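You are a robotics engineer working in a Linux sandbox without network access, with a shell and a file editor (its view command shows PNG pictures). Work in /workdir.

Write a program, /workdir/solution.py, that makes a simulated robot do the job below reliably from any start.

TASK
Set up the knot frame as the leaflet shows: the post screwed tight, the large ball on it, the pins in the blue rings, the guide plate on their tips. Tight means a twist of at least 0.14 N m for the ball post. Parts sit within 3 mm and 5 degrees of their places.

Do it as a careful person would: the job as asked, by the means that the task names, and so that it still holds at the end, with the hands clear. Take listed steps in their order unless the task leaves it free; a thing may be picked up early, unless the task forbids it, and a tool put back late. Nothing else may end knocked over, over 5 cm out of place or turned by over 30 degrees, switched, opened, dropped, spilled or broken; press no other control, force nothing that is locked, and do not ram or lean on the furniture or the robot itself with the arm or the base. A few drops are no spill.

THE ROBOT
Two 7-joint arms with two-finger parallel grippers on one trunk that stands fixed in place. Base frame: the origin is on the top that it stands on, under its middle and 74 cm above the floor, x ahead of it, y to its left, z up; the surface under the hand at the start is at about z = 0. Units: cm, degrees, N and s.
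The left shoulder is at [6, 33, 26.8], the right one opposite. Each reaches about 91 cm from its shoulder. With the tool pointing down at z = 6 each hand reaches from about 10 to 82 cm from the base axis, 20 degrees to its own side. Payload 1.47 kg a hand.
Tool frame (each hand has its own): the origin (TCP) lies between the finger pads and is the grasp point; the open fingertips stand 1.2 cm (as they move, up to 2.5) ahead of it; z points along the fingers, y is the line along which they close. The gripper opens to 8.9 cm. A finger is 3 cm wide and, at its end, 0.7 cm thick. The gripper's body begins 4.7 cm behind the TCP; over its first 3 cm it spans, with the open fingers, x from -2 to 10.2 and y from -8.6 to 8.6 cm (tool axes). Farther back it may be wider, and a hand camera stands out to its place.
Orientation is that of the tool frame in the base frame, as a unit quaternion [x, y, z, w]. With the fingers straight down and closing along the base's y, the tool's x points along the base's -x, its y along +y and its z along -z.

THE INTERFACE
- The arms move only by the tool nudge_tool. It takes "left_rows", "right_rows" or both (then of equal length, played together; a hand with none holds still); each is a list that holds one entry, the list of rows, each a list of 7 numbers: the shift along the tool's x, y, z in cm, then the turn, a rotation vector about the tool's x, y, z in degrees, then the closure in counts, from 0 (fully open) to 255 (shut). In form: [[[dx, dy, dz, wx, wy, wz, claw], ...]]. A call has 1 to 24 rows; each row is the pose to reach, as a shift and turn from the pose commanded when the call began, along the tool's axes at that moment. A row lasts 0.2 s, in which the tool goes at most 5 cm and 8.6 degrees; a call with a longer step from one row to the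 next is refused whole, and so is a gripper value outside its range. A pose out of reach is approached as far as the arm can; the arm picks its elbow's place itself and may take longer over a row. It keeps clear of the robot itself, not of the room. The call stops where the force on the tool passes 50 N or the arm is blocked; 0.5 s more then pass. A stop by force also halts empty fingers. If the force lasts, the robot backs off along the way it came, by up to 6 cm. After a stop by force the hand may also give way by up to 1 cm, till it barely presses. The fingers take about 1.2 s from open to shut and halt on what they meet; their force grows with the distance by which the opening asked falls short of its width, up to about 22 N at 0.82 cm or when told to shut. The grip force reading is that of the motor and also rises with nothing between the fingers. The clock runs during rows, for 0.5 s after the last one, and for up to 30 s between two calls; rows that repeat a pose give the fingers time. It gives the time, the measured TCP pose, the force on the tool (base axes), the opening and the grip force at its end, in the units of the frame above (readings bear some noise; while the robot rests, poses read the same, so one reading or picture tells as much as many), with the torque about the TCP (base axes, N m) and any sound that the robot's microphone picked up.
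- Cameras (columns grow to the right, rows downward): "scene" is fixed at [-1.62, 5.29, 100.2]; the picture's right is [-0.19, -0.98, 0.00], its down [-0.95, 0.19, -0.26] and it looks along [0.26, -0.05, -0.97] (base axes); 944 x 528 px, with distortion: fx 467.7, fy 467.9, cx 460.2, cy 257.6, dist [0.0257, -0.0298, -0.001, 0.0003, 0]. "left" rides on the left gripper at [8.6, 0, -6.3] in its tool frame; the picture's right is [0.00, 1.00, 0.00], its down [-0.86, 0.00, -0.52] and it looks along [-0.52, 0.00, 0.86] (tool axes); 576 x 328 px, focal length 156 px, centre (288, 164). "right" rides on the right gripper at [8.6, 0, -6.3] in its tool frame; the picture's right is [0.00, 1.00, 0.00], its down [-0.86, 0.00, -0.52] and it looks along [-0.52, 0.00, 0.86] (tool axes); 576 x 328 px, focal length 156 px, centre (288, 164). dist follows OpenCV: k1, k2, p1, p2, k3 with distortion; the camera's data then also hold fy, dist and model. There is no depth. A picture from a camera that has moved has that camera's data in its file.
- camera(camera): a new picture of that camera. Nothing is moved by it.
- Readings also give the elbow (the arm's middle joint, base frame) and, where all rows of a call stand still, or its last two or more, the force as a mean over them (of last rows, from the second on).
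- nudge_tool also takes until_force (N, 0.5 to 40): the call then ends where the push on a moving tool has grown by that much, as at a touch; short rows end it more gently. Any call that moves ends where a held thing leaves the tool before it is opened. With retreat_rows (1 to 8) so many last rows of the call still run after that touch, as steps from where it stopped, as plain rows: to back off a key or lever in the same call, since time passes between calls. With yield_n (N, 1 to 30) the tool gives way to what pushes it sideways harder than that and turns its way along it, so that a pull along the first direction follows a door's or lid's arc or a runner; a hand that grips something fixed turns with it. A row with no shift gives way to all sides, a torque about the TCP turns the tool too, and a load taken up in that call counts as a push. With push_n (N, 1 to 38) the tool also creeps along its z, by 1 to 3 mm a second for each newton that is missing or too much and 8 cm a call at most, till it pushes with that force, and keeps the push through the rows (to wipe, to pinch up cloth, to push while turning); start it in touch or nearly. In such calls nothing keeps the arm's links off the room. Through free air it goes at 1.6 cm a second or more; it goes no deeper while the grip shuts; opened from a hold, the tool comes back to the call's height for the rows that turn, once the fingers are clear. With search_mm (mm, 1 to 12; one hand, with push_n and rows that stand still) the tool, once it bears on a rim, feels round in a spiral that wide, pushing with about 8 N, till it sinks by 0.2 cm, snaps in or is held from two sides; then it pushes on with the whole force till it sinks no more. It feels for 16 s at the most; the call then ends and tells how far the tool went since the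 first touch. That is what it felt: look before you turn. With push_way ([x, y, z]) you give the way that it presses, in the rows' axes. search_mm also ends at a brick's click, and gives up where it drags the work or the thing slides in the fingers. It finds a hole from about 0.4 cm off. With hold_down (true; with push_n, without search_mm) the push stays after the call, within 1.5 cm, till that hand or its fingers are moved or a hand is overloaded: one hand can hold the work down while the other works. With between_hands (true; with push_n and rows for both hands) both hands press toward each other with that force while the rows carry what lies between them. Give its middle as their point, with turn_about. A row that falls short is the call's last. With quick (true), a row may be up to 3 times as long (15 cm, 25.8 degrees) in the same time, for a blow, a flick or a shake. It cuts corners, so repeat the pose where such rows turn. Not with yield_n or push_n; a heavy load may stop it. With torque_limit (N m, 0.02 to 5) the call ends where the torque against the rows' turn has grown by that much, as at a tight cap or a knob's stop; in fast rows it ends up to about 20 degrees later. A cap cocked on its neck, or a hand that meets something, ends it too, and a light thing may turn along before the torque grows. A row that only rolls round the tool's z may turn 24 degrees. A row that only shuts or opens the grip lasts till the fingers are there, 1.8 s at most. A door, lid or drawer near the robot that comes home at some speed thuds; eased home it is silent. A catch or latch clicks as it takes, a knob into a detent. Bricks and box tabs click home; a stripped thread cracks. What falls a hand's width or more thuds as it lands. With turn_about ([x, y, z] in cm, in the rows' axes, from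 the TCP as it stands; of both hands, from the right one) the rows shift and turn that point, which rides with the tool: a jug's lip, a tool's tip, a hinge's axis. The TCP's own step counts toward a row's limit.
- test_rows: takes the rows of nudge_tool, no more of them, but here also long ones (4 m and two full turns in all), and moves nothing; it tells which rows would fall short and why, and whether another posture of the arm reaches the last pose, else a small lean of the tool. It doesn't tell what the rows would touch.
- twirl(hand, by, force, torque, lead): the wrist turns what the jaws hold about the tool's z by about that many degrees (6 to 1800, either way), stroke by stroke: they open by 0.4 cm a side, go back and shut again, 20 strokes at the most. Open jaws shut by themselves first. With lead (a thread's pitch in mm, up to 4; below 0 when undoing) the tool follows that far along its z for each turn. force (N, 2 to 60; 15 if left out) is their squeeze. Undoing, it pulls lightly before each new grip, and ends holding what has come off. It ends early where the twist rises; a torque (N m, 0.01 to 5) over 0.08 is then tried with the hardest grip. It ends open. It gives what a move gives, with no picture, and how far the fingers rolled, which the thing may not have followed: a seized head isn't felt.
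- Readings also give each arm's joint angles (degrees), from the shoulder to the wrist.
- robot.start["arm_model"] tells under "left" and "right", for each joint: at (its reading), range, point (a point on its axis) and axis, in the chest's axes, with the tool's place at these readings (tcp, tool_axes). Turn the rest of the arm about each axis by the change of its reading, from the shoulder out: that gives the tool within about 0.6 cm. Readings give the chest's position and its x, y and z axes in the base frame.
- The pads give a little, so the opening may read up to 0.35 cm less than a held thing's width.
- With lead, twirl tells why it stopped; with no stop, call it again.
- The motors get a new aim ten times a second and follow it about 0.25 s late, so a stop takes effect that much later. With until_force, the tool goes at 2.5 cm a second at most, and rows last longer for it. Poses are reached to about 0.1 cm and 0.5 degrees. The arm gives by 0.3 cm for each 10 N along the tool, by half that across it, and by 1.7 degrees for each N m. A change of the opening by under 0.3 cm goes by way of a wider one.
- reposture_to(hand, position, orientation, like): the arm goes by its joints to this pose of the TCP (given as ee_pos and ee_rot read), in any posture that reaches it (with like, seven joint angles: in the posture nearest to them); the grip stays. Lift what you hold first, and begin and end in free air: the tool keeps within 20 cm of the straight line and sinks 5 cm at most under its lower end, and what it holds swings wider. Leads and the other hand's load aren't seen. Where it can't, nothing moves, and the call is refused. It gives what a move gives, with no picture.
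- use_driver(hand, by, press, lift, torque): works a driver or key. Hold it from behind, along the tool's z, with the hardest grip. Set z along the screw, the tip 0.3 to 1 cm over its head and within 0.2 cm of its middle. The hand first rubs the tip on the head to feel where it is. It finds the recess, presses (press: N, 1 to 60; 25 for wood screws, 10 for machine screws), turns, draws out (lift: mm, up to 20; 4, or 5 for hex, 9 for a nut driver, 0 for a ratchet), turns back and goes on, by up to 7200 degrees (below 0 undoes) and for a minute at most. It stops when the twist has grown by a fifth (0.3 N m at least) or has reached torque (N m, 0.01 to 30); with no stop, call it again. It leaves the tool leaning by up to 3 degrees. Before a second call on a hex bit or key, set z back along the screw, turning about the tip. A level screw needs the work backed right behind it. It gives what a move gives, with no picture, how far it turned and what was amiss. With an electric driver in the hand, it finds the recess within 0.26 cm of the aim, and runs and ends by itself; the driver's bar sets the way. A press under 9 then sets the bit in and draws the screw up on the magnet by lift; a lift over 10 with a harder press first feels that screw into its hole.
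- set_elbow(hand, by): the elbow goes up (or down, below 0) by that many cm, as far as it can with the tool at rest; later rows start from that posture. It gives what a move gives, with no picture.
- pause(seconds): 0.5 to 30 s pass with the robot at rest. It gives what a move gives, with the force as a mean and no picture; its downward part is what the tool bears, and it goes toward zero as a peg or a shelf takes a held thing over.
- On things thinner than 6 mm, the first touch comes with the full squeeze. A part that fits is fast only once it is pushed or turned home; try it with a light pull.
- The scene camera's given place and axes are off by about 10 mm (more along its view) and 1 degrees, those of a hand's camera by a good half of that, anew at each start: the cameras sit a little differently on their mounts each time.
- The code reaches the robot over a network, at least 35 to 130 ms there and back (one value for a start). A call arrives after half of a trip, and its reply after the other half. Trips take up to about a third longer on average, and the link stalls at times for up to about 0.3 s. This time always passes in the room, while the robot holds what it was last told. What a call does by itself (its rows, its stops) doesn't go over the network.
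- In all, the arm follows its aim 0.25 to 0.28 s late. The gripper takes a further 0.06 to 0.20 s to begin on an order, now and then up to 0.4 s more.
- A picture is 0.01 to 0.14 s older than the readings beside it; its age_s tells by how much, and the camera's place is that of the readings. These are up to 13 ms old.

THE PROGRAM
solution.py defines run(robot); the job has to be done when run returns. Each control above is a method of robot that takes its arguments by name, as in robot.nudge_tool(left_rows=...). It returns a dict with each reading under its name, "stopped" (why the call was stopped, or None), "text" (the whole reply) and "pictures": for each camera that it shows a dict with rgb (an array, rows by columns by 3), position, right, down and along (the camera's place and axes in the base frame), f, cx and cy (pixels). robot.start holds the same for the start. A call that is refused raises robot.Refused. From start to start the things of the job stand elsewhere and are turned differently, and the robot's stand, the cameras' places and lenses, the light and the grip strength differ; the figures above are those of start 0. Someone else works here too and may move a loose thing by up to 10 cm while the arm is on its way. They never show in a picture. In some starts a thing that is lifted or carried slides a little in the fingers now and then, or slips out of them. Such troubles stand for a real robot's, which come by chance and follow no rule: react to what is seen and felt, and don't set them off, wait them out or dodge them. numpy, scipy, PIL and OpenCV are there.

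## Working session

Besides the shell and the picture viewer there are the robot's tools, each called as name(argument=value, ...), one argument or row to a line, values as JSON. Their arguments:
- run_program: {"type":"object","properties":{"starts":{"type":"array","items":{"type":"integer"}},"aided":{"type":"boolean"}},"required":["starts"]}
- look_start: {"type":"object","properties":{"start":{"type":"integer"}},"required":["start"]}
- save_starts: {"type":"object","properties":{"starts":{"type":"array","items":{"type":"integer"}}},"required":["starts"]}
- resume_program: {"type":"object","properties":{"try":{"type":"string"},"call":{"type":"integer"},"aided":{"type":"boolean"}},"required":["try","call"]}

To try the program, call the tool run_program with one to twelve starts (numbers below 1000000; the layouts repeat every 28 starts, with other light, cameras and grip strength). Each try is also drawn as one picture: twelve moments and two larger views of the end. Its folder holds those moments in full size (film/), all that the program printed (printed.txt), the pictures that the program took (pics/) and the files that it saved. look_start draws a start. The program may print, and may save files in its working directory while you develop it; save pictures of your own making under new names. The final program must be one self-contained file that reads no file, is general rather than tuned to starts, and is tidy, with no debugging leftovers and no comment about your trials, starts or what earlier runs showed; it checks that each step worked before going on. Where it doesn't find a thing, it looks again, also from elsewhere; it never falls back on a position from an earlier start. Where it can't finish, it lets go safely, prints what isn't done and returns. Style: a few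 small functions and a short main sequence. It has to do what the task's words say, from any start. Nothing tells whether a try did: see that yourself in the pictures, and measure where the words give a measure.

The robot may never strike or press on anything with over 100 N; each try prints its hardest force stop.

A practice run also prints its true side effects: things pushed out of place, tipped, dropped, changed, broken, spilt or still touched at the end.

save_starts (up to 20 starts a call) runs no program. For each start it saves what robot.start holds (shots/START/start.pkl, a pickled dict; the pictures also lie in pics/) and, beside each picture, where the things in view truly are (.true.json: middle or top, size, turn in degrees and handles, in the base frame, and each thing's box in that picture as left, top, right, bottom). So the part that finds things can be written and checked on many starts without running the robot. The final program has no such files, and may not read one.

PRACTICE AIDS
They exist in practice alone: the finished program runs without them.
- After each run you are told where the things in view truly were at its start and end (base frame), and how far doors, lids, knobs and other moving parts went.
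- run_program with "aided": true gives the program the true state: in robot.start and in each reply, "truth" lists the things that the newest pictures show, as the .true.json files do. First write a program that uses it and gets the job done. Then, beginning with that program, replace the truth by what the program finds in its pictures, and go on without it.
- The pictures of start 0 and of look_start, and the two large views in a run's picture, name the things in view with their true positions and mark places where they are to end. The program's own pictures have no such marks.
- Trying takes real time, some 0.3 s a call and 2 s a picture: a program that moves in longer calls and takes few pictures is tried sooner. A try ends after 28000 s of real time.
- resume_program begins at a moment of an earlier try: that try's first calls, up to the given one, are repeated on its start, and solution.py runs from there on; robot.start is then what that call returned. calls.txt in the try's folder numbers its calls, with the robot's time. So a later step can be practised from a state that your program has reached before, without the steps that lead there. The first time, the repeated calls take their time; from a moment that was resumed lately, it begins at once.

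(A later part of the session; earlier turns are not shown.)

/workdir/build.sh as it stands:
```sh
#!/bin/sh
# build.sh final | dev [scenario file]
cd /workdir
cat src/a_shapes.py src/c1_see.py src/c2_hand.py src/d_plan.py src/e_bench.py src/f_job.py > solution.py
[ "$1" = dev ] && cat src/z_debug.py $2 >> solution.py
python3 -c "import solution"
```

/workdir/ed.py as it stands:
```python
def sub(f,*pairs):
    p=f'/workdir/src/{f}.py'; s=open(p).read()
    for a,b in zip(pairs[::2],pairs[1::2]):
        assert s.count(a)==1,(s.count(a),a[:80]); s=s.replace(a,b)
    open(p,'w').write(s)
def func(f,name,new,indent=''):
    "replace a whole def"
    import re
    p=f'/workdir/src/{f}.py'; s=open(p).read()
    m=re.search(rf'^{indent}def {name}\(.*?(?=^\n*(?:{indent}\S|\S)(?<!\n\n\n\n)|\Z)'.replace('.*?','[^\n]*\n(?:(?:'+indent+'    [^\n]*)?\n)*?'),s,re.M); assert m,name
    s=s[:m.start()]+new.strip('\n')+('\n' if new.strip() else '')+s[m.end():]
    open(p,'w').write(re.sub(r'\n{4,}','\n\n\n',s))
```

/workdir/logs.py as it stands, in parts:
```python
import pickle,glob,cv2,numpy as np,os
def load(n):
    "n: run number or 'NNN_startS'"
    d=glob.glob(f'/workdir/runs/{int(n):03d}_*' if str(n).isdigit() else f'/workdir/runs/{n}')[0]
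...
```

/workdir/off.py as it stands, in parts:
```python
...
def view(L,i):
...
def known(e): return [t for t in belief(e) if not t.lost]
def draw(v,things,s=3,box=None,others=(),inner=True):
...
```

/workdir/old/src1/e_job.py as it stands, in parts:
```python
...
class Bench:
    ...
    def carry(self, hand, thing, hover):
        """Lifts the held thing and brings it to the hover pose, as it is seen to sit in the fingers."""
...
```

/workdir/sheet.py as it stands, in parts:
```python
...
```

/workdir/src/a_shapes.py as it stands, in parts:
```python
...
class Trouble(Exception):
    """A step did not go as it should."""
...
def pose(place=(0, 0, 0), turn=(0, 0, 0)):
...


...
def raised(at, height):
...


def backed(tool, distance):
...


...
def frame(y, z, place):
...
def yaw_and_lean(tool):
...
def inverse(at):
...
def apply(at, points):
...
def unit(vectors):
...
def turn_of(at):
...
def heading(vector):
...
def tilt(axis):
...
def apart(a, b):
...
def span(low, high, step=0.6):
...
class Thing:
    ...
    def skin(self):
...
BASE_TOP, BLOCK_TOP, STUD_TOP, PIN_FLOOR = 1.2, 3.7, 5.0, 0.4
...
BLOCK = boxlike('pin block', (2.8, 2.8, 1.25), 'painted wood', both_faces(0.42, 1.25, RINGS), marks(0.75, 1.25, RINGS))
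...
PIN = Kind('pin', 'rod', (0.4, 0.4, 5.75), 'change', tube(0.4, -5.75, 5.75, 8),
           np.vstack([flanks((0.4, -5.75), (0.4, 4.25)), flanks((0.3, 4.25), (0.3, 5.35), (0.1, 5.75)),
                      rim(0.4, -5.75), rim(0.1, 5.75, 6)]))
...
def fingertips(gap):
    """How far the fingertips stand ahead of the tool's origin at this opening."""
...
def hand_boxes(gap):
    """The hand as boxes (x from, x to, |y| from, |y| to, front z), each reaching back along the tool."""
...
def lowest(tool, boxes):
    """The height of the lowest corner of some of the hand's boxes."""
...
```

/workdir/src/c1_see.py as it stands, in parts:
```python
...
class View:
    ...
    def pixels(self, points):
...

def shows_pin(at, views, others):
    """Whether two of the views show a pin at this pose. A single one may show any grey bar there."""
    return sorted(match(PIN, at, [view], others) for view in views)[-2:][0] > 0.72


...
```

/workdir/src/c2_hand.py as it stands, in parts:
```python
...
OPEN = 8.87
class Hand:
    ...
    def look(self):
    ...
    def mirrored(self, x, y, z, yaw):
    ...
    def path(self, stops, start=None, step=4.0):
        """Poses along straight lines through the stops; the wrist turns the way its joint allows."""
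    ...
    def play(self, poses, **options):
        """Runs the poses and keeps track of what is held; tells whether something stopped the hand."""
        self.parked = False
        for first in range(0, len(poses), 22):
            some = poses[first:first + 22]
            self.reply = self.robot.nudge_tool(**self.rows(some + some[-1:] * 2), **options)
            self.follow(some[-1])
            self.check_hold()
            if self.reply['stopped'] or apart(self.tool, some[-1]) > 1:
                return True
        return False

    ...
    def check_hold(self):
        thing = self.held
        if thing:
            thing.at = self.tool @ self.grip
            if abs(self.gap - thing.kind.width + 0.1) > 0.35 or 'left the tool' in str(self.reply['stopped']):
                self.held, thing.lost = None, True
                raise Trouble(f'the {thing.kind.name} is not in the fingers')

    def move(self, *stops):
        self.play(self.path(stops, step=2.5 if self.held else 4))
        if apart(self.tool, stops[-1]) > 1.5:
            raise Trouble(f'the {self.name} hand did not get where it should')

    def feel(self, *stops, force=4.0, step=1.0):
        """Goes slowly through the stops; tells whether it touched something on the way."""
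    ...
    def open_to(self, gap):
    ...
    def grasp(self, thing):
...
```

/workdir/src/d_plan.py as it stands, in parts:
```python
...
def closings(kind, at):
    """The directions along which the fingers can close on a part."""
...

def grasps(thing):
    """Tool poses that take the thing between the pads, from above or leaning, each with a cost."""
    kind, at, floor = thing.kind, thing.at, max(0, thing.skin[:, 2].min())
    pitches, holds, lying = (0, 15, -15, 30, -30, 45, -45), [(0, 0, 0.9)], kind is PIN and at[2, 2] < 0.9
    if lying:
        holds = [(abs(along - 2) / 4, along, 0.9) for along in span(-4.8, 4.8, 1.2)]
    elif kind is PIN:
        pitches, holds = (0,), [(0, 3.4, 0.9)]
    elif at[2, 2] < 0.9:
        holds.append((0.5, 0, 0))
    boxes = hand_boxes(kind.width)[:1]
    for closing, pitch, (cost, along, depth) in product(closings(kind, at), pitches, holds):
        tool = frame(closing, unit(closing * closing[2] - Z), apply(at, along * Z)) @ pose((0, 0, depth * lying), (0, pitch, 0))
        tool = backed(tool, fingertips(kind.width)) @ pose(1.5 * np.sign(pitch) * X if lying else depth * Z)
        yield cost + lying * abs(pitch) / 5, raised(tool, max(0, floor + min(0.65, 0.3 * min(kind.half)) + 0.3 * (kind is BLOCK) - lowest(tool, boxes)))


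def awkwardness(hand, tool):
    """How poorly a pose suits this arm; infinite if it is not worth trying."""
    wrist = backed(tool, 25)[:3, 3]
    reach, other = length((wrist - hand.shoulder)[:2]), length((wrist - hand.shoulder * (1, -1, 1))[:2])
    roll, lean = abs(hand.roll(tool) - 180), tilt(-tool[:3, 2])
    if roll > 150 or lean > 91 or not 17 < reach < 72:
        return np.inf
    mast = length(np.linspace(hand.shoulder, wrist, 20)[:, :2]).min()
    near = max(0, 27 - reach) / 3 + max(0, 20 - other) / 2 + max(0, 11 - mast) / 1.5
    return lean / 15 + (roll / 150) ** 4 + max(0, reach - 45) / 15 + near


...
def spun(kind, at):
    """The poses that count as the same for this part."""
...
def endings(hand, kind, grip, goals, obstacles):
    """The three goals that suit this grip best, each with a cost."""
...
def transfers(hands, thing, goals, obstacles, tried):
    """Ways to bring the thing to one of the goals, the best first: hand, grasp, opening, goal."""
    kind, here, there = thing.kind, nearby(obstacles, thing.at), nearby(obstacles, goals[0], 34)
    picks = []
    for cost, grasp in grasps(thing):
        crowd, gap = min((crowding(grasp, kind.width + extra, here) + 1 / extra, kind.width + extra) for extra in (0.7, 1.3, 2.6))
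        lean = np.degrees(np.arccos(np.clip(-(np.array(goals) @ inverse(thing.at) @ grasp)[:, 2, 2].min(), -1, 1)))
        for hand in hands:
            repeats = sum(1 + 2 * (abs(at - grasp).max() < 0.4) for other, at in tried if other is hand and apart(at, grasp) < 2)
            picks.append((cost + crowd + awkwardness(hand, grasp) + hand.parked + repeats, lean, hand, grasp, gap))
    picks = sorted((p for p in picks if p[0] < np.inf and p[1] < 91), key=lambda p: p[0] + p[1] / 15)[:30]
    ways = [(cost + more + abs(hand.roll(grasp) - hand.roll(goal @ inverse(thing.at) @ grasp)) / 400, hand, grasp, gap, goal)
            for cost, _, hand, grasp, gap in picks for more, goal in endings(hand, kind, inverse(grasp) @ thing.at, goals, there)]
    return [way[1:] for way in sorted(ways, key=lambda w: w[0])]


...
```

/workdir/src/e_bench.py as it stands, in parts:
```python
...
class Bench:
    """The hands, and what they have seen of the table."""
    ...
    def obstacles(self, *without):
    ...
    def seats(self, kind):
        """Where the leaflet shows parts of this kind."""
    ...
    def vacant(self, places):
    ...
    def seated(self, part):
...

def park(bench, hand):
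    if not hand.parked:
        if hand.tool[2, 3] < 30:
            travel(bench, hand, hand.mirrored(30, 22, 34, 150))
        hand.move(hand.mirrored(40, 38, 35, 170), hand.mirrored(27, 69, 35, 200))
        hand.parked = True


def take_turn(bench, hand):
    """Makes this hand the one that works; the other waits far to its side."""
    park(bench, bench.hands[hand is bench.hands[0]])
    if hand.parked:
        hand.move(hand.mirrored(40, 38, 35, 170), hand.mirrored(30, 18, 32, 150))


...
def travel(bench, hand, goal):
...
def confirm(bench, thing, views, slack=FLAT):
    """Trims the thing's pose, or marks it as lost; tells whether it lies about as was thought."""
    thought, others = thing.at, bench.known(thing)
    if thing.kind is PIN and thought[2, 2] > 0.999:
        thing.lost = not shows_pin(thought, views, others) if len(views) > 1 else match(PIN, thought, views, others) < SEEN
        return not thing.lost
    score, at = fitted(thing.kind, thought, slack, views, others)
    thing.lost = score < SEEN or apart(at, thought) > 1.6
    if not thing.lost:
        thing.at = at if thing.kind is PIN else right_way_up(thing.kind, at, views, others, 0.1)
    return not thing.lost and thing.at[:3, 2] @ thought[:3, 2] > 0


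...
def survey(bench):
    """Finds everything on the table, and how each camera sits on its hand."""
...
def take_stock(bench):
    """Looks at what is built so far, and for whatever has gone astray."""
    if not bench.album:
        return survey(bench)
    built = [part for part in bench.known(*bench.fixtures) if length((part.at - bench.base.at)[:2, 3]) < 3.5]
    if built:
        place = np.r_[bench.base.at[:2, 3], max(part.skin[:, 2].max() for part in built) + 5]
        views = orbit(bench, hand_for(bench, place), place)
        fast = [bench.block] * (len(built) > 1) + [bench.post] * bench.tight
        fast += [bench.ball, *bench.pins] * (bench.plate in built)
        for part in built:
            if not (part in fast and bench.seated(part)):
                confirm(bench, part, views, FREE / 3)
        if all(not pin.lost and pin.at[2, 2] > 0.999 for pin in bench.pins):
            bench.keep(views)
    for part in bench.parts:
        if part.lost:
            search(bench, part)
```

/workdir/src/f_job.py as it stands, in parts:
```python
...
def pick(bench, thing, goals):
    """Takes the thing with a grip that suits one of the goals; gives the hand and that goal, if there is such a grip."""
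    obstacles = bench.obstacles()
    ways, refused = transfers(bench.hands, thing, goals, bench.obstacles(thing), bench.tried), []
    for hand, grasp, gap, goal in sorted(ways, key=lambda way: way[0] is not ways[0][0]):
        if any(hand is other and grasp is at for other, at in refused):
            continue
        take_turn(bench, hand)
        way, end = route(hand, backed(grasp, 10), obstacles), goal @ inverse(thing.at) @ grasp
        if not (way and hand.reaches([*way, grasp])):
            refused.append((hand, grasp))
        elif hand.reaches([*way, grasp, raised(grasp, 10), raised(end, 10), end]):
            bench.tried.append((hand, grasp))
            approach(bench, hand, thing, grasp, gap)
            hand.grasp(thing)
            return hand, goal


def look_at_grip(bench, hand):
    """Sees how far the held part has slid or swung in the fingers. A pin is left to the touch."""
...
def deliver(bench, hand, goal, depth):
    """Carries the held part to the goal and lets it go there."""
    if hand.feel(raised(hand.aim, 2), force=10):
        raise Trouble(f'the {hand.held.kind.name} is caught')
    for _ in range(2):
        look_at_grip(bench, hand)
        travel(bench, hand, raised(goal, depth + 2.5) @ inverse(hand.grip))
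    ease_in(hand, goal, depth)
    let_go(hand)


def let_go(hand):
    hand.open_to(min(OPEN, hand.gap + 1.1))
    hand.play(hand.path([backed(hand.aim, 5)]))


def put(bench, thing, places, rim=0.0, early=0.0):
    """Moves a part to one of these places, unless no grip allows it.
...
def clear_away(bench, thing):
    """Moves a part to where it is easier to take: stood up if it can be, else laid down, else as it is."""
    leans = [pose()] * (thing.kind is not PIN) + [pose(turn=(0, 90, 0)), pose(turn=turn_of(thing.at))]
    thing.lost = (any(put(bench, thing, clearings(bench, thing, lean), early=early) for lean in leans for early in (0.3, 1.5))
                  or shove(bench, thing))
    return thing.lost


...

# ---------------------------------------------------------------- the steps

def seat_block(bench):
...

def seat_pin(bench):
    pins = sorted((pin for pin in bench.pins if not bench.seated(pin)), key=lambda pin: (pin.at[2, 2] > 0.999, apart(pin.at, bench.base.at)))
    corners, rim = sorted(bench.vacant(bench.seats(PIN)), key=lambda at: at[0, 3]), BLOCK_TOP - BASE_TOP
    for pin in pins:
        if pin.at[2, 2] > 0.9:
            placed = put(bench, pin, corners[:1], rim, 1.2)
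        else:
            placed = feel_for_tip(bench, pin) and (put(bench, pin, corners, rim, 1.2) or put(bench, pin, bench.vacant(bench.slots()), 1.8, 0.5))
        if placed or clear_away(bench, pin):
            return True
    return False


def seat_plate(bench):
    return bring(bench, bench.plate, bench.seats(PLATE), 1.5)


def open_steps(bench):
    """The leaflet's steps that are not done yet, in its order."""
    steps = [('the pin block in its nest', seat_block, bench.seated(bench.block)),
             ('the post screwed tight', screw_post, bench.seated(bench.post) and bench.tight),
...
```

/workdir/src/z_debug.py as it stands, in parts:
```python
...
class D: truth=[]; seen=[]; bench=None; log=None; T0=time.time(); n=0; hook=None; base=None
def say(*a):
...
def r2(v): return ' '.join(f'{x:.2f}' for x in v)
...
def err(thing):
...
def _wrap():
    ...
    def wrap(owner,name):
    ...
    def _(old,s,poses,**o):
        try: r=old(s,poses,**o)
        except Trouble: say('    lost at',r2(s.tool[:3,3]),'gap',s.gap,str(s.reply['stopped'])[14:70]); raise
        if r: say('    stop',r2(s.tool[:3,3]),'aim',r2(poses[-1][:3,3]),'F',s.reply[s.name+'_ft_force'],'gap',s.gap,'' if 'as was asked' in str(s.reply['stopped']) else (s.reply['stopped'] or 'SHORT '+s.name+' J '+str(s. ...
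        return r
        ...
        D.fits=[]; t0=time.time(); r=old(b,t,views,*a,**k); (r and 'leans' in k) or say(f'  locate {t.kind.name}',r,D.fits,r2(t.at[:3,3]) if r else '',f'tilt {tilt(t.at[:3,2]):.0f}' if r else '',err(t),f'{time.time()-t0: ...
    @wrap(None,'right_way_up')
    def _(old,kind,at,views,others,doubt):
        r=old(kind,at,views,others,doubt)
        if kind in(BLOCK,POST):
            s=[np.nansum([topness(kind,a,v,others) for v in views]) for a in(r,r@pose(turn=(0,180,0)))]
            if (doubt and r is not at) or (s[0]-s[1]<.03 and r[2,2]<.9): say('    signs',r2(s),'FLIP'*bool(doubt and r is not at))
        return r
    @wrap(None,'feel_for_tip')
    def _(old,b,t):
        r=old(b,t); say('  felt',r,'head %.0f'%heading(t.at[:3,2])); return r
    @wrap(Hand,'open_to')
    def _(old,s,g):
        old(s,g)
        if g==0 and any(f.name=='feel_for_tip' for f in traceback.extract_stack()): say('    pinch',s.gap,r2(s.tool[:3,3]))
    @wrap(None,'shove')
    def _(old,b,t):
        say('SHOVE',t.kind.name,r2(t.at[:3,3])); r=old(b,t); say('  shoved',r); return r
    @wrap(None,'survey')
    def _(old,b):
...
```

```bash
cd /workdir
cp -r src old/src5
python3 - <<'E'
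from ed import *
func('f_job','feel_for_tip','')
sub('f_job', """def let_go(hand):
    hand.open_to(min(OPEN, hand.gap + 1.1))
    hand.play(hand.path([backed(hand.aim, 5)]))
""", """def let_go(hand, distance=5):
    hand.open_to(min(OPEN, hand.gap + 1.1))
    hand.play(hand.path([backed(hand.aim, distance)]))
""",
"""            hand.grasp(thing)
            return hand, goal
""", """            hand.grasp(thing)
            if hand.feel(raised(hand.aim, 2), force=10):
                raise Trouble(f'the {thing.kind.name} is caught')
            return hand, goal
""",
"""    if hand.feel(raised(hand.aim, 2), force=10):
        raise Trouble(f'the {hand.held.kind.name} is caught')
    for _ in range(2):
""", """    for _ in range(2):
""",
"""    leans = [pose()] * (thing.kind is not PIN) + [pose(turn=(0, 90, 0)), pose(turn=turn_of(thing.at))]
""", """    leans = [] if thing.kind is PIN else [pose(), pose(turn=(0, 90, 0)), pose(turn=turn_of(thing.at))]
""",
"""        if thing:
            goals = clearings""", """        if thing:
            take_turn(bench, hand)
            goals = clearings""",
"""# ---------------------------------------------------------------- the steps
""", '''# ---------------------------------------------------------------- from hand to hand

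MEETING = (34, 0, 21)
BY_THE_END = [frame(side * X, -Z, 4.95 * Z) for side in (1, -1)]            # a pin's poses in the frame of the hand
BY_THE_MIDDLE = [frame(a * Z, b * X, 1.3 * Z) for a, b in product((1, -1), repeat=2)]


def hold_out(bench, giver, taker, grips):
    """Brings both hands to the meeting place; gives the pose at which the taker has the pin by one of these grips.

    The two pairs of pads close at right angles, so between them they leave no doubt about where the pin is.
    """
    giver.grip = frame(Y, giver.grip[:3, 2], giver.grip[:3, 3])
    places = spun(PIN, pose(MEETING, (-45 * (taker if grips is BY_THE_END else giver).side, 0, 0)))
    at, grip = min(product(places, grips), key=lambda way: sum(
        awkwardness(hand, way[0] @ inverse(grip)) for hand, grip in ((giver, giver.grip), (taker, way[1]))))
    travel(bench, giver, at @ inverse(giver.grip))
    goal = giver.held.at @ inverse(grip)
    taker.move(*[taker.mirrored(*DOORWAY)] * taker.parked, backed(goal, 10))
    taker.open_to(2.6)
    return goal


def take_over(giver, taker, goal):
    taker.feel(goal)
    taker.grasp(giver.held)
    let_go(giver, 10)


def take_by_the_end(bench, giver, taker):
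    """Pinches ever nearer till the pin's end is felt, and takes it over; tells whether that end is the thin tip."""
    goal = hold_out(bench, giver, taker, BY_THE_END)
    for distance in span(1.8, 4.8)[::-1]:
        taker.feel(backed(goal, distance))
        taker.open_to(0)
        width = taker.gap
        taker.open_to(2.6)
        if width > 0.15:
            giver.held.at = giver.held.at @ pose((distance - 2.9) * Z)
            take_over(giver, taker, backed(goal, distance - 2.9))
            return width < 0.7
    raise Trouble('the end of the pin is not to be felt')


def regrip(bench, hand):
    """Passes a pin between the hands till one has it straight by its tip; gives that hand."""
    by_middle, by_end = sorted(bench.hands, key=lambda h: (h is hand) == (abs(hand.grip[2, 2]) > 0.7))
    over = hand is by_middle and hand.grip[:3, 3] @ hand.grip[:3, 2] < 0
    for _ in range(2):
        if by_end.held:
            take_over(by_end, by_middle, hold_out(bench, by_end, by_middle, BY_THE_MIDDLE))
        by_middle.grip = by_middle.grip @ pose(turn=(0, 180 * over, 0))
        over = not take_by_the_end(bench, by_middle, by_end)
        if not over:
            take_turn(bench, by_end)
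            return by_end
    raise Trouble('the tip of the pin is not to be felt')


# ---------------------------------------------------------------- the steps
''')
func('f_job','seat_pin','''
def seat_pin(bench):
    corner = min(bench.vacant(bench.seats(PIN)), key=lambda at: at[0, 3])
    rim, early = BLOCK_TOP - BASE_TOP, 1.2
    for pin in sorted(bench.pins, key=lambda pin: (stands(pin), apart(pin.at, bench.base.at))):
        if bench.seated(pin):
            continue
        if stands(pin) and put(bench, pin, [corner], rim, early):
            return True
        if way := pick(bench, pin, [raised(pin.at, 10)]):
            hand = regrip(bench, way[0])
            for _, goal in endings(hand, PIN, hand.grip, spun(PIN, raised(corner, early)), bench.obstacles(pin)):
                deliver(bench, hand, goal, rim - early)
                pin.at = corner
                return True
            return False
        if clear_away(bench, pin):
            return True
    return False
''')
sub('c1_see', """def shows_pin(""", """def stands(pin):
    return pin.at[2, 2] > 0.9999


def shows_pin(""")
sub('e_bench', """def park(bench, hand):""", """DOORWAY = (40, 38, 35, 170)             # where a hand passes between its work and its place of rest


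def park(bench, hand):""",
"hand.move(hand.mirrored(40, 38, 35, 170), hand.mirrored(27, 69, 35, 200))", "hand.move(hand.mirrored(*DOORWAY), hand.mirrored(27, 69, 35, 200))",
"hand.move(hand.mirrored(40, 38, 35, 170), hand.mirrored(30, 18, 32, 150))", "hand.move(hand.mirrored(*DOORWAY), hand.mirrored(30, 18, 32, 150))",
"if thing.kind is PIN and thought[2, 2] > 0.999:", "if thing.kind is PIN and stands(thing):",
"not pin.lost and pin.at[2, 2] > 0.999 for", "not pin.lost and stands(pin) for")
sub('d_plan', "lean > 91 or", "lean > 62 or", "p[1] < 91", "p[1] < 62")
func('d_plan','grasps','''
def grasps(thing):
    """Tool poses that take the thing between the pads, from above or leaning, each with a cost."""
    kind, at, boxes = thing.kind, thing.at, hand_boxes(thing.kind.width)[:1]
    floor = max(0, thing.skin[:, 2].min()) + min(0.65, 0.3 * min(kind.half)) + 0.3 * (kind is BLOCK)
    if kind is not PIN:
        holds = [(0, 0, 0.9)] + [(0.5, 0, 0)] * int(at[2, 2] < 0.9)
    else:
        holds = [(0, 3.4, 0.9)] if at[2, 2] > 0.7 else [(abs(along) / 3, along, 1.1) for along in span(-4.8, 4.8, 1.2)]
    for closing, pitch, (cost, along, depth) in product(closings(kind, at), range(-45, 46, 15), holds):
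        tool = frame(closing, unit(closing * closing[2] - Z), apply(at, along * Z)) @ pose((0, 0, 0), (0, pitch, 0))
        tool = backed(tool, fingertips(kind.width) - depth)
        askew = (kind is PIN) * tilt([0, 0, abs(tool[:3, 2 if at[2, 2] > 0.7 else 0] @ at[:3, 2])])
        if askew < (1 if stands(thing) else 20):
            yield cost + askew / 5, raised(tool, max(0, floor - lowest(tool, boxes)))
''')
sub('c2_hand', """            if self.reply['stopped'] or apart(self.tool, some[-1]) > 1:
                return True
""", """            if 'blocked' in str(self.reply['stopped']) or (not self.reply['stopped'] and apart(self.tool, some[-1]) > 1.5):
                raise Trouble(f'the {self.name} hand does not get where it should')
            if self.reply['stopped']:
                return True
""",
"""        self.play(self.path(stops, step=2.5 if self.held else 4))
        if apart(self.tool, stops[-1]) > 1.5:
            raise Trouble(f'the {self.name} hand did not get where it should')
""", """        if self.play(self.path(stops, step=2.5 if self.held else 4)):
            raise Trouble(f'the {self.name} hand has met something')
""")
sub('z_debug', """    @wrap(None,'feel_for_tip')
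    def _(old,b,t):
        r=old(b,t); say('  felt',r,'head %.0f'%heading(t.at[:3,2])); return r
""", """    @wrap(None,'hold_out')
    def _(old,b,g,t,grips):
        r=old(b,g,t,grips); J=lambda h:[round(j) for j in h.reply[h.name+'_joint angles']]
        say('  held out',g.name,np.r_[yaw_and_lean(g.tool)].round(),'end' if grips is BY_THE_END else 'middle',np.r_[yaw_and_lean(r)].round(),'J7',J(g)[6],J(t)[6]); return r
    @wrap(None,'take_over')
    def _(old,g,t,goal):
        old(g,t,goal); gap=t.gap; t.look(); say('  taken',gap,r2(t.grip[:3,3]),r2(t.grip[:3,2]),err(t.held))
""", "f.name=='feel_for_tip'", "f.name=='take_by_the_end' for f in traceback.extract_stack()) and not any(f.name=='grasp'",
"except Trouble: say('    lost at',r2(s.tool[:3,3]),'gap',s.gap,str(s.reply['stopped'])[14:70]); raise", "except Trouble: say('    lost at',r2(s.tool[:3,3]),'aim',r2(poses[-1][:3,3]),'gap',s.gap,str(s.reply['stopped'])[14:100]); raise")
E
cat > scen/regrip.py <<'E'
def scenario(robot):
    bench=Bench(robot); survey(bench); seat_block(bench); take_stock(bench)
    G=globals(); real=G['take_by_the_end']
    for i in range(2):
        pin=min((p for p in bench.pins if not bench.seated(p)),key=lambda p:apart(p.at,bench.base.at)); corner=min(bench.vacant(bench.seats(PIN)),key=lambda at:at[0,3])
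        hands=bench.hands; ways=transfers([hands[i]],pin,[raised(pin.at,10)],bench.obstacles(pin),[])
        T=G['transfers']; G['transfers']=lambda *a:ways or T(*a); hand=pick(bench,pin,[raised(pin.at,10)])[0]; G['transfers']=T
        n=[0]
        def first_butt(b,g,t):
            if n[0]==0: g.grip=g.grip@pose(turn=(0,180,0))
            n[0]+=1; return real(b,g,t)
        G['take_by_the_end']=first_butt
        hand=regrip(bench,hand)
        goal=endings(hand,PIN,hand.grip,spun(PIN,raised(corner,1.2)),bench.obstacles(pin))[0][1]
        deliver(bench,hand,goal,1.3); pin.at=corner; take_stock(bench)
E
./build.sh dev scen/regrip.py; cat off.py | head -60
```

```text
import numpy as np,cv2,time,types,sys
from logs import load,bgr
from sheet import sheet
np.set_printoptions(suppress=True,precision=2,linewidth=200)
exec(''.join(open(f'src/{f}.py').read() for f in('a_shapes','c1_see','c2_hand','d_plan','e_bench','f_job')))
KINDS={k.name:k for k in(BASE,RACK,LEAFLET,BLOCK,POST,BALL,PLATE,PIN)}
NAMES={BLOCK:'pin block',POST:'ball post',BALL:'large core ball',PLATE:'guide plate',PIN:'frame pin'}
def view(L,i):
    e=L[i]; m=[x['mount'] for x in L if x['hand']==e['hand']][-1]
    class H: tool,gap,holder,mount=e['tool'],e['gap'],e['holder'],m
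    v=View(H,e['pic']); v.e=e; return v
def belief(e): return [Thing(KINDS[n],a,l) for n,a,l in e['belief']]
def known(e): return [t for t in belief(e) if not t.lost]
def draw(v,things,s=3,box=None,others=(),inner=True):
    im=cv2.resize(v.rgb[...,::-1].astype(np.uint8),None,fx=s,fy=s,interpolation=cv2.INTER_CUBIC)
    for t in things:
        p,px,ac,_=v.outline(t.kind,t.at,[o for o in list(things)+list(others) if o is not t],inner)
        for q in px: cv2.circle(im,tuple(np.round(((q+.5)*s-.5)*16).astype(int)),12,(0,255,0),-1,cv2.LINE_AA,4)
    if box:
        c=(v.pixels(things[0].at[:3,3])*s).astype(int); c=np.clip(c,box//2,np.array(im.shape[1::-1])-box//2); im=im[c[1]-box//2:c[1]+box//2,c[0]-box//2:c[0]+box//2]
    cv2.putText(im,str(v.e['i']),(3,14),0,.5,(0,255,255),1)
    return im
class FakeRobot:
    class Refused(Exception): pass
def bench_at(L,i,parked=(False,False)):
    b=Bench.__new__(Bench); T=belief(L[i])
    b.fixtures=b.base,b.rack,b.leaflet=T[:3]; b.parts=T[3:]; b.block,b.post,b.ball,b.plate=T[3:7]; b.pins=T[7:]
    cl=[e['clutter'] for e in L if e.get('clutter') is not None]; b.clutter=cl[0].astype(float) if cl else robot_body(); b.tried=[]; b.surveyed=True; b.tight=False
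    b.hands=[]
    for n,p in zip(('left','right'),parked):
        h=Hand.__new__(Hand); h.name=n; h.side=1 if n=='left' else -1; h.shoulder=np.array([6,33.*h.side,26.8]); h.parked=p; h.held=None; b.hands.append(h)
    return b
def replay_views(L,idx):
    H={n:types.SimpleNamespace(mount=np.zeros(6)) for n in('left','right')}
    class HH:
        def __init__(s,n): s.name=n; s.mount=np.zeros(6)
    H={n:HH(n) for n in('left','right')}; V=[]
    for i in idx:
        e=L[i]; h=H[e['hand']]; h.tool,h.gap,h.holder=e['tool'],e['gap'],e['holder']; v=View(h,e['pic']); v.e=e; V.append(v)
    return V,list(H.values())
```

run_program(
  starts=[1],
  aided=true,
)

```text
start 1: the program crashed; ended at 1028 s after 511 calls; force stops 0; side effects: none; picture: runs/021_start1/film.png
truly, at the start (base frame, cm): pin block middle [20.1, 18.4, 1.3], turned -73.0 degrees; large core ball middle [33.0, 5.5, 1.9], turned -119.0 degrees; frame pin middle [21.5, -14.2, 6.2], turned 90.0 degrees; frame pin middle [25.0, -16.1, 6.2], turned 90.0 degrees; frame pin middle [28.6, -17.9, 6.2], turned 90.0 degrees; frame pin middle [32.1, -19.8, 6.2], turned 90.0 degrees; guide plate middle [31.2, 14.0, 0.5], turned -3.0 degrees; ball post middle [24.7, -27.3, 1.6], turned -91.0 degrees; knot frame leaflet middle [52.7, -6.9, 13.3], turned -87.0 degrees; small core ball middle [35.3, -7.9, 2.1], turned 90.0 degrees; spindle cap middle [38.8, 29.0, 0.9], turned -90.0 degrees; thumb nut middle [32.8, 30.0, 0.8], turned -90.0 degrees; red buckle tongue middle [22.9, 27.2, 0.7], turned -10.0 degrees; short post middle [32.1, 38.6, 3.1], turned 96.0 degrees; green bobbin middle [40.3, 43.5, 2.2], turned 90.0 degrees
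truly, at the end (base frame, cm): large core ball middle [33.0, 5.5, 1.9], turned -119.0 degrees; frame pin middle [28.6, -17.9, 6.2], turned 90.0 degrees; frame pin middle [32.1, -19.8, 6.2], turned 90.0 degrees; guide plate middle [31.2, 14.0, 0.5], turned -3.0 degrees; ball post middle [24.7, -27.3, 1.6], turned -91.0 degrees; small core ball middle [35.3, -7.9, 2.1], turned 90.0 degrees; knot frame leaflet middle [52.7, -6.9, 13.3], turned -87.0 degrees; long post middle [32.0, 73.5, 3.1], turned -95.0 degrees; orange bobbin middle [40.3, 66.5, 2.2], turned 90.0 degrees; bobbin spindle middle [39.8, 57.6, 4.2], turned 90.0 degrees; cuff loom bed middle [25.4, 55.0, 2.1], turned -90.0 degrees; bobbin spindle middle [39.8, 52.4, 4.2], turned 90.0 degrees; cuff loom leaflet middle [58.7, 55.0, 13.3], turned -90.0 degrees; green bobbin middle [40.3, 43.5, 2.2], turned 90.0 degrees
Traceback (most recent call last):
  File "solution.py", line 1507, in <lambda>
    new=lambda *a,**k:f(old,*a,**k)
                      ~^^^^^^^^^^^^
  File "solution.py", line 1591, in _
    try: G.get('scenario',old)(robot)
         ~~~~~~~~~~~~~~~~~~~~~^^^^^^^
  File "solution.py", line 1609, in scenario
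    deliver(bench,hand,goal,1.3); pin.at=corner; take_stock(bench)
                                                 ~~~~~~~~~~^^^^^^^
  File "solution.py", line 1174, in take_stock
    search(bench, part)
    ~~~~~~^^^^^^^^^^^^^
  File "solution.py", line 1112, in search
    raise Trouble(f'the {thing.kind.name} is nowhere to be seen')
<run_path>.Trouble: the pin is nowhere to be seen
```

```bash
cd /workdir && sed '/^Traceback/,$d' runs/021_start1/dbg.txt | cut -c1-170 | head -70
```

```text
[75 v12] SURVEY 0.35 0.36 1.46 -0.46 0.32 -0.01 | 0.25 0.18 -1.03 -0.12 -0.08 -0.19 |
    base .04 -.03 yaw -.1;  rack -.01 -.06 -.00 yaw .0; block .02 .08 -.05 yaw -.6;  post -.08 -.11;  ball .01 -.03; plate .06 .02 yaw .3;
[75 v12]     unreachable right 5 23.31 -0.98 4.02 -90 [-0.  0.]
[75 v12] PICK pin block at 20.12 18.48 1.25 right yaw -74 lean 0,-0 open 8.2 room 3.0 real 57
[109 v17]   ease to 23.31 -0.98 2.45 yaw 180 lean -0,-0
[114 v17]     stop 23.33 -0.93 7.81 aim 23.32 -0.91 3.84 F [0.1, 0.2, 1.4] gap 5.56 
[120 v17]     stop 23.39 -0.85 7.86 aim 23.27 -0.88 3.84 F [0.5, -0.1, -0.2] gap 5.56 
[126 v17]     stop 23.23 -0.95 7.78 aim 23.21 -0.91 3.84 F [0.1, -1.1, 0.3] gap 5.56 
[132 v17]     stop 23.22 -0.96 7.79 aim 23.24 -0.86 3.84 F [2.0, -0.9, -1.1] gap 5.56 
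[138 v17]     stop 23.27 -0.62 7.88 aim 23.25 -0.78 3.84 F [0.8, -1.3, -0.9] gap 5.56 
[150 v17]     stop 23.29 -0.94 4.10 aim 23.29 -0.87 3.84 F [-0.3, -0.7, -0.4] gap 5.56 
[150 v17]   ends 0.01 -0.02 0.11
[171 v20]   confirm3 pin block 0.87 moved 0.06 err 0.03 0.03 -0.00 yaw -0.1
[186 v20] PICK pin at 21.49 -14.24 6.15 left yaw 150 lean 0,0 open 3.4 room 2.5 real 132
[220 v23]   held out left [180. -45.   0.] middle [-90.  -0.  45.] J7 -16 -85
[230 v24]   taken 0.76 -0.00 0.00 1.61 1.00 0.00 0.00 err -0.17 -0.05 -0.03 tilt 44.7/45 head 90/129.0
[243 v24]   held out right [ 90.   0. -45.] end [180. -45.   0.] J7 75 -14
[248 v24]     pinch 0.01 33.95 6.84 27.84
[253 v24]     pinch 0.0 33.94 6.46 27.43
[258 v24]     pinch 0.01 34.00 5.99 26.96
[263 v24]     pinch 0.02 34.15 5.70 26.69
[268 v24]     pinch 0.81 34.10 5.18 26.22
[277 v25]   taken 0.78 0.04 0.00 5.01 -0.00 0.00 -1.00 err 0.03 -0.33 -0.25 tilt 45.2/135 head 90/50.0
[290 v25]   held out left [180. -45.  -0.] middle [-90.  -0.  45.] J7 -17 -81
[300 v26]   taken 0.76 0.08 0.00 1.38 1.00 0.00 -0.00 err -0.13 -0.09 -0.04 tilt 45.0/45 head 90/129.0
[313 v26]   held out right [ 90.   0. -45.] end [180. -45.  -0.] J7 75 -14
[318 v26]     pinch 0.0 34.22 6.90 27.80
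[323 v26]     pinch 0.0 34.19 6.37 27.52
[328 v26]     pinch 0.01 34.09 6.03 27.02
[333 v26]     pinch 0.0 34.08 5.54 26.46
[338 v26]     pinch 0.0 34.19 5.29 26.29
[343 v26]     pinch 0.59 34.13 4.75 25.76
[353 v27]   taken 0.78 0.29 0.00 4.96 0.00 0.00 -1.00 err 0.09 -0.29 -0.15 tilt 45.0/45 head 90/130.0
[364 v28]   grip 0.87 change 0.00 0.00 0.00 err 0.09 -0.29 -0.15 tilt 45.0/45 head 90/130.0
[368 v29]   grip 0.95 change 0.00 0.00 0.00 err 0.01 -0.10 -0.42
[370 v29]   ease to 21.32 -2.96 8.15 yaw 120 lean -0,0
[378 v29]   ends 0.07 -0.02 -0.22
[413 v32] PICK pin at 25.02 -16.12 6.15 right yaw 150 lean 0,0 open 3.4 room 2.5 real 296
[446 v35]   held out right [-180.   45.   -0.] middle [90.  0. 45.] J7 -6 -100
[457 v36]   taken 0.74 -0.15 0.00 1.36 1.00 0.00 0.00 err 0.09 0.02 -0.05 tilt 45.2/45 head -90/129.0
[469 v36]   held out left [-90.  -0. -45.] end [180.  45.   0.] J7 70 1
[475 v36]     pinch 0.01 33.99 -6.89 27.93
[480 v36]     pinch 0.0 34.02 -6.50 27.46
[485 v36]     pinch 0.01 33.94 -6.00 26.98
[490 v36]     pinch 0.73 34.07 -5.53 26.65
[500 v37]   taken 0.79 0.00 0.00 4.93 -0.00 0.00 -1.00 err -0.03 -0.09 0.05 tilt 44.9/135 head -90/51.0
[512 v37]   held out right [-180.   45.    0.] middle [90.  0. 45.] J7 -6 -96
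[523 v38]   taken 0.74 0.07 0.00 1.26 1.00 0.00 -0.00 err -0.13 -0.08 0.04 tilt 44.8/135 head -90/51.0
[535 v38]   held out left [-90.   0. -45.] end [180.  45.  -0.] J7 71 1
[540 v38]     pinch 0.0 33.93 -6.98 27.89
[546 v38]     pinch 0.0 33.93 -6.45 27.55
[551 v38]     pinch 0.0 33.96 -6.00 27.06
[556 v38]     pinch 0.02 33.96 -5.76 26.78
[561 v38]     pinch 0.6 33.95 -5.11 26.23
[571 v39]   taken 0.81 0.00 0.00 4.88 0.00 -0.00 -1.00 err 0.09 0.31 -0.28 tilt 45.2/135 head -90/51.0
[582 v40]   grip 0.77 change 0.00 0.00 0.00 err 0.09 0.31 -0.28 tilt 45.2/135 head -90/51.0
[587 v41]   grip 0.87 change 0.00 0.00 0.00 err 0.05 -0.03 -0.67
[589 v41]   ease to 21.33 1.04 8.15 yaw -90 lean 0,0
[596 v41]     stop 21.40 1.17 13.59 aim 21.31 1.07 12.88 F [-0.1, -1.2, 0.5] gap 0.81 
[602 v41]     stop 21.29 0.97 13.70 aim 21.31 1.00 12.88 F [0.1, -0.2, 0.2] gap 0.81 
[608 v41]     stop 21.30 1.02 13.69 aim 21.33 1.02 12.88 F [-0.5, 0.2, 1.0] gap 0.81 
[614 v41]     stop 21.50 1.11 13.68 aim 21.44 1.05 12.88 F [-0.1, -0.2, 0.3] gap 0.81 
[621 v41]     stop 21.38 1.12 13.67 aim 21.41 1.03 12.88 F [-0.1, -0.2, 0.1] gap 0.81 
[627 v41]     stop 21.41 0.96 13.67 aim 21.39 0.94 12.88 F [-0.4, -0.1, 0.6] gap 0.81 
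[633 v41]     stop 21.31 1.10 13.68 aim 21.27 1.08 12.88 F [0.3, -0.7, 0.7] gap 0.81 
[640 v41]     stop 21.13 0.99 13.68 aim 21.20 1.07 12.88 F [0.6, 0.1, 0.9] gap 0.81 
[646 v41]     stop 21.26 1.26 13.65 aim 21.21 1.08 12.88 F [0.0, 0.2, 1.2] gap 0.81 
[652 v41]     stop 21.18 1.02 13.64 aim 21.21 1.05 12.88 F [0.0, -1.1, 0.9] gap 0.81 
[658 v41]     stop 21.42 0.97 13.67 aim 21.39 1.01 12.88 F [0.4, 0.4, 0.7] gap 0.81 
[665 v41]     stop 21.33 0.92 13.64 aim 21.33 0.84 12.88 F [-0.8, 0.7, 0.2] gap 0.81 
```

```bash
cd /workdir && sed '/^Traceback/,$d' runs/021_start1/dbg.txt | cut -c1-170 | sed -n 71,84p; python3 - <<'E'
from logs import load
L=load('021_start1')
for i in (26,27,28,29,30,38,39,40,41,42):
    e=L[i]; print(i,e['tag'][-40:],e['tool'][:3,3].round(2),[(t['centre'],t['tilt'],t['yaw']) for t in e['truth'] if t['name']=='frame pin' and t['centre'][1]>-10],[ (t['centre'],t['yaw']) for t in e['truth'] if t['name']=='pin block'])
E
grep -n "" runs/021_start1/calls.txt | sed -n 300,306p | cut -c1-250
```

```text
[671 v41]     stop 21.26 1.13 13.61 aim 21.26 1.09 12.88 F [-0.5, -1.1, 0.1] gap 0.81 
[677 v41]     stop 21.34 0.89 13.61 aim 21.23 0.88 12.88 F [-0.4, -0.3, 0.2] gap 0.81 
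[683 v41]     stop 21.39 1.09 13.59 aim 21.48 1.02 12.88 F [-0.7, 0.0, 0.7] gap 0.81 
[690 v41]     stop 21.72 0.96 13.57 aim 21.55 0.94 12.88 F [-0.3, 0.4, -0.1] gap 0.81 
[696 v41]     stop 21.09 0.82 13.58 aim 21.17 0.85 12.88 F [-0.3, -0.7, 1.1] gap 0.81 
[702 v41]     stop 21.60 1.03 13.56 aim 21.56 0.99 12.88 F [0.2, -0.9, 0.2] gap 0.81 
[709 v41]     stop 21.13 1.09 13.55 aim 21.15 1.12 12.88 F [-0.2, -0.1, -0.5] gap 0.81 
[715 v41]     stop 21.60 0.89 13.50 aim 21.50 0.92 12.88 F [0.2, 0.0, -0.1] gap 0.81 
[715 v41]   ends 0.23 -0.17 0.47
[735 v44]   confirm3 pin 0.56 LOST err 0.03 4.04 -0.05
[762 v47]   locate pin False [0.42, 0.5, 0.01, -0.03, 0.02, 0.34, -0.24]   err 0.03 4.04 -0.05 2.6s
[794 v50]   locate pin True [0.75, 0.25, 0.91, 0.79, 0.02, 0.87, -0.11] 24.44 -1.68 10.55 tilt 31 err 3.14 1.32 3.55 tilt 31.0/0 2.2s
[808 v53]   locate pin False [0.31]   err 3.14 1.32 3.55 tilt 31.0/0 0.2s
[835 v56]   locate pin True [0.61, 0.51, 0.86, 0.19, 0.8, 0.82, 0.25] 22.09 6.76 5.68 tilt 29 err 0.99 1.26 3.18 tilt 28.9/114 head -63/167.0 2.0s
26 regrip first_butt take_by_the_end [33.79  2.72 23.66] [([34.0, -0.5, 20.3], 45, 130.0)] [([23.3, -1.0, 2.5], -180.0)]
27 scenario deliver look_at_grip [33.79  2.72 23.66] [([34.0, -0.5, 20.3], 45, 130.0)] [([23.3, -1.0, 2.5], -180.0)]
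28 scenario deliver look_at_grip [21.17 -2.75 16.84] [([21.3, -2.9, 12.3], 0, 61.0)] [([23.3, -1.0, 2.5], -180.0)]
29 scenario take_stock orbit [24.71  0.42 17.73] [([21.3, -2.9, 7.0], 0, 66.0)] [([23.3, -1.0, 2.5], -180.0)]
30 scenario take_stock orbit [24.16 -2.86 17.69] [([21.3, -2.9, 7.0], 0, 66.0)] [([23.3, -1.0, 2.5], -180.0)]
38 regrip first_butt take_by_the_end [33.98 -3.05 24.16] [([21.3, -2.9, 7.0], 0, 66.0), ([34.0, 0.0, 21.2], 45, 129.0)] [([23.3, -1.0, 2.5], -180.0)]
39 scenario deliver look_at_grip [33.98 -3.05 24.16] [([21.3, -2.9, 7.0], 0, 66.0), ([34.0, 0.0, 21.2], 45, 129.0)] [([23.3, -1.0, 2.5], -180.0)]
40 scenario deliver look_at_grip [21.24  1.05 16.81] [([21.3, -2.9, 7.0], 0, 66.0), ([21.2, 1.1, 12.6], 0, -150.0)] [([23.3, -1.0, 2.5], -180.0)]
41 scenario take_stock orbit [21.2  -0.76 17.9 ] [([21.3, -3.0, 7.0], 0, 66.0), ([21.1, 5.5, 2.5], 114, 167.0)] [([23.3, -1.0, 2.5], -180.0)]
42 scenario take_stock orbit [24.3   0.89 17.74] [([21.3, -3.0, 7.0], 0, 66.0), ([21.1, 5.5, 2.5], 114, 167.0)] [([23.3, -1.0, 2.5], -180.0)]
300:300 636.0 s nudge_tool
301:301 637.5 s nudge_tool
302:302 639.5 s nudge_tool
303:303 642.1 s nudge_tool
304:304 643.6 s nudge_tool
305:305 645.7 s nudge_tool
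306:306 648.5 s nudge_tool
```

```bash
cd /workdir && for f in runs/019_*/dbg.txt; do awk '/PICK/{k=$4 $5} /ease to/{n=0;on=1} on&&/stop/{n++} /  ends/{printf "%s:%d(%s,%s) ", substr(k,1,5), n,$4,$5; on=0} END{print ""}' $f | sed 's/pinat/p/g; s/0\././g'; done
```

```text
pinbl:6(.13,-.06) ballp:5(-.04,-.17) ballp:1(.02,-.05) ballp:9(-.12,-.11) ballp:1(-.03,.05) ballp:0(-.07,-.09) ballp:1(.01,-.02) ballp:2(-.03,-.13) ballp:1(.03,-.07) 
pinbl:1(.00,-.03) ballp:2(.13,.07) large:1(-.12,.04) p:0(.03,-.01) p:0(.05,.04) p:0(.03,.01) p:0(.04,.02) guide:0(-.01,-.02) 
large:0(.00,-.03) pinbl:1(-.02,.02) ballp:0(.03,.04) ballp:2(-.02,.00) large:1(.05,-.06) p:0(.00,-.01) p:0(.03,-.02) p:0(.00,-.04) p:0(.03,-.00) guide:0(.06,.08) 
pinbl:2(.01,-.02) ballp:5(-.03,-.10) large:0(.19,-.22) large:1(.05,-.10) p:0(-.00,.03) p:0(-.10,.07) p:24(.06,.28) p:0(.03,-.07) guide:0(-.03,-.10) 
pinbl:1(.03,.04) ballp:9(-.04,-.17) large:1(.10,-.00) p:0(.04,-.03) p:0(-.05,.03) p:0(-.01,-.00) p:0(.03,.04) guide:0(.09,.08) 
pinbl:1(.04,.01) ballp:2(-.02,-.07) large:1(-.00,-.04) p:0(.03,.02) p:0(.06,.06) p:0(-.01,-.01) p:0(-.05,.01) guide:0(-.07,.10) 
pinbl:1(.07,.02) ballp:5(-.05,-.16) large:0(-.09,.08) p:0(-.02,.01) p:0(-.02,.02) p:0(-.01,.01) p:0(.03,-.07) guide:1(.02,-.03) 
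pinbl:2(.01,-.08) ballp:1(.07,-.06) large:1(-.03,-.03) p:0(.02,-.04) p:0(.05,.02) p:0(.00,.05) p:0(-.01,-.02) guide:1(.03,.04) 
pinbl:1(-.04,.01) ballp:8(-.06,-.12) large:1(.04,-.04) p:0(-.05,.01) p:0(-.01,-.01) p:0(.03,-.02) p:0(-.03,-.06) guide:0(.01,.14) 
pinbl:1(-.04,.02) ballp:4(-.22,.01) large:1(-.07,.04) p:0(-.02,-.02) p:0(-.03,.03) p:0(.05,-.01) p:0(.01,.02) guide:1(.05,-.15) 
```

```bash
cd /workdir && grep -n "PICK pin at" runs/019_start17/dbg.txt | cut -c1-100; awk '/PICK pin at/{n++} n==3' runs/019_start17/dbg.txt | cut -c1-130 | head -34; python3 - <<'E'
from off import *
L=load('021_start1')
ims=[]
for i in (28,40):
    v=view(L,i); T=known(L[i]); pin=min((t for t in T if t.kind is PIN),key=lambda t:abs(t.at[2,3]-12)); print(pin.at[:3,3])
    c=v.pixels(apply(pin.at,-5.75*Z)); s=8
    raw=cv2.resize(v.rgb[...,::-1].astype(np.uint8),None,fx=s,fy=s,interpolation=cv2.INTER_CUBIC)
    im=draw(v,[pin,[t for t in T if t.kind is BLOCK][0]],s=s); x,y=(c*s).astype(int)
    ims+=[raw[y-260:y+260,x-200:x+200],im[y-260:y+260,x-200:x+200]]
cv2.imwrite('v/a.png',np.hstack(ims))
E
```

```text
73:[712 v65] PICK pin at 21.48 -19.27 6.15 left yaw 150 lean 0,0 open 3.4 room 2.5 real 704
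76:[766 v73] PICK pin at 25.02 -21.14 6.15 left yaw 150 lean 0,0 open 3.4 room 2.5 real 748
79:[823 v81] PICK pin at 28.55 -23.02 6.15 left yaw 150 lean 0,0 open 3.4 room 2.5 real 790
108:[980 v89] PICK pin at 32.08 -24.89 6.15 right yaw -135 lean 0,0 open 3.4 room 3.0 real 910
[823 v81] PICK pin at 28.55 -23.02 6.15 left yaw 150 lean 0,0 open 3.4 room 2.5 real 790
[842 v85]   grip 0.92 change 0.00 0.00 0.00 err -0.06 -0.05 1.90
[847 v86]   grip 0.92 change 0.00 0.00 0.00 err -0.03 -0.07 1.90
[850 v86]   ease to 25.31 -3.99 8.15 yaw 178 lean 0,0
[857 v86]     stop 25.29 -4.02 13.76 aim 25.34 -4.00 12.92 F [-0.4, 0.5, 1.1] gap 0.61 
[861 v86]     stop 25.27 -3.99 13.77 aim 25.34 -3.96 12.92 F [0.7, 0.2, 1.1] gap 0.61 
[865 v86]     stop 25.36 -4.01 13.76 aim 25.40 -3.94 12.92 F [-0.8, 0.0, 1.0] gap 0.61 
[869 v86]     stop 25.47 -3.86 13.77 aim 25.38 -3.88 12.92 F [0.7, -0.5, 0.6] gap 0.61 
[873 v86]     stop 25.30 -3.88 13.76 aim 25.32 -3.86 12.92 F [-0.9, -0.6, 1.0] gap 0.61 
[877 v86]     stop 25.35 -4.10 13.77 aim 25.36 -4.06 12.92 F [0.2, 0.0, 0.6] gap 0.61 
[881 v86]     stop 25.50 -3.99 13.78 aim 25.42 -3.95 12.92 F [-0.7, -0.9, 0.0] gap 0.61 
[885 v86]     stop 25.05 -3.88 13.78 aim 25.17 -3.95 12.92 F [1.5, 0.1, 0.5] gap 0.61 
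[889 v86]     stop 25.36 -4.03 13.77 aim 25.37 -3.95 12.92 F [0.3, 0.2, 0.2] gap 0.61 
[893 v86]     stop 25.22 -4.10 13.75 aim 25.20 -4.03 12.92 F [-0.2, 0.5, 1.3] gap 0.6 
[897 v86]     stop 25.16 -3.88 13.75 aim 25.17 -3.90 12.92 F [0.7, -1.1, 0.4] gap 0.6 
[901 v86]     stop 25.35 -3.84 13.76 aim 25.37 -3.87 12.92 F [0.6, -0.3, 0.4] gap 0.56 
[906 v86]     stop 25.19 -4.04 13.78 aim 25.18 -4.00 12.92 F [0.2, 0.6, 0.8] gap 0.56 
[910 v86]     stop 25.47 -4.13 13.76 aim 25.47 -4.11 12.92 F [-1.2, 0.6, 0.9] gap 0.6 
[914 v86]     stop 25.41 -3.95 13.76 aim 25.42 -3.92 12.92 F [1.0, -0.7, 0.5] gap 0.51 
[918 v86]     stop 25.30 -4.12 13.75 aim 25.29 -4.20 12.92 F [-0.2, 0.8, 0.1] gap 0.59 
[922 v86]     stop 25.33 -3.87 13.75 aim 25.28 -3.77 12.92 F [0.2, -1.2, 0.7] gap 0.56 
[926 v86]     stop 25.12 -4.03 13.75 aim 25.10 -4.00 12.92 F [0.3, -0.3, -0.1] gap 0.56 
[930 v86]     stop 25.27 -4.18 13.76 aim 25.32 -4.22 12.92 F [-0.1, 0.7, 0.1] gap 0.6 
[934 v86]     stop 25.23 -3.81 13.75 aim 25.23 -3.76 12.92 F [0.1, -0.8, 1.2] gap 0.55 
[938 v86]     stop 25.40 -4.20 13.75 aim 25.39 -4.24 12.92 F [-0.1, 1.6, 1.4] gap 0.58 
[943 v86]     stop 25.33 -3.76 13.76 aim 25.37 -3.71 12.92 F [0.4, -2.1, 0.8] gap 0.58 
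[944 v86]     stop 25.36 -3.69 13.84 aim 25.58 -4.05 14.26 F [-0.5, -1.5, 1.8] gap 0.58 
[945 v86]     stop 25.37 -3.69 13.76 aim 25.36 -3.69 12.92 F [0.0, -1.7, 0.8] gap 0.58 
[945 v86]   ends 0.06 0.28 0.69
[21.31 -3.   11.88]
[21.25  1.07 11.93]
```

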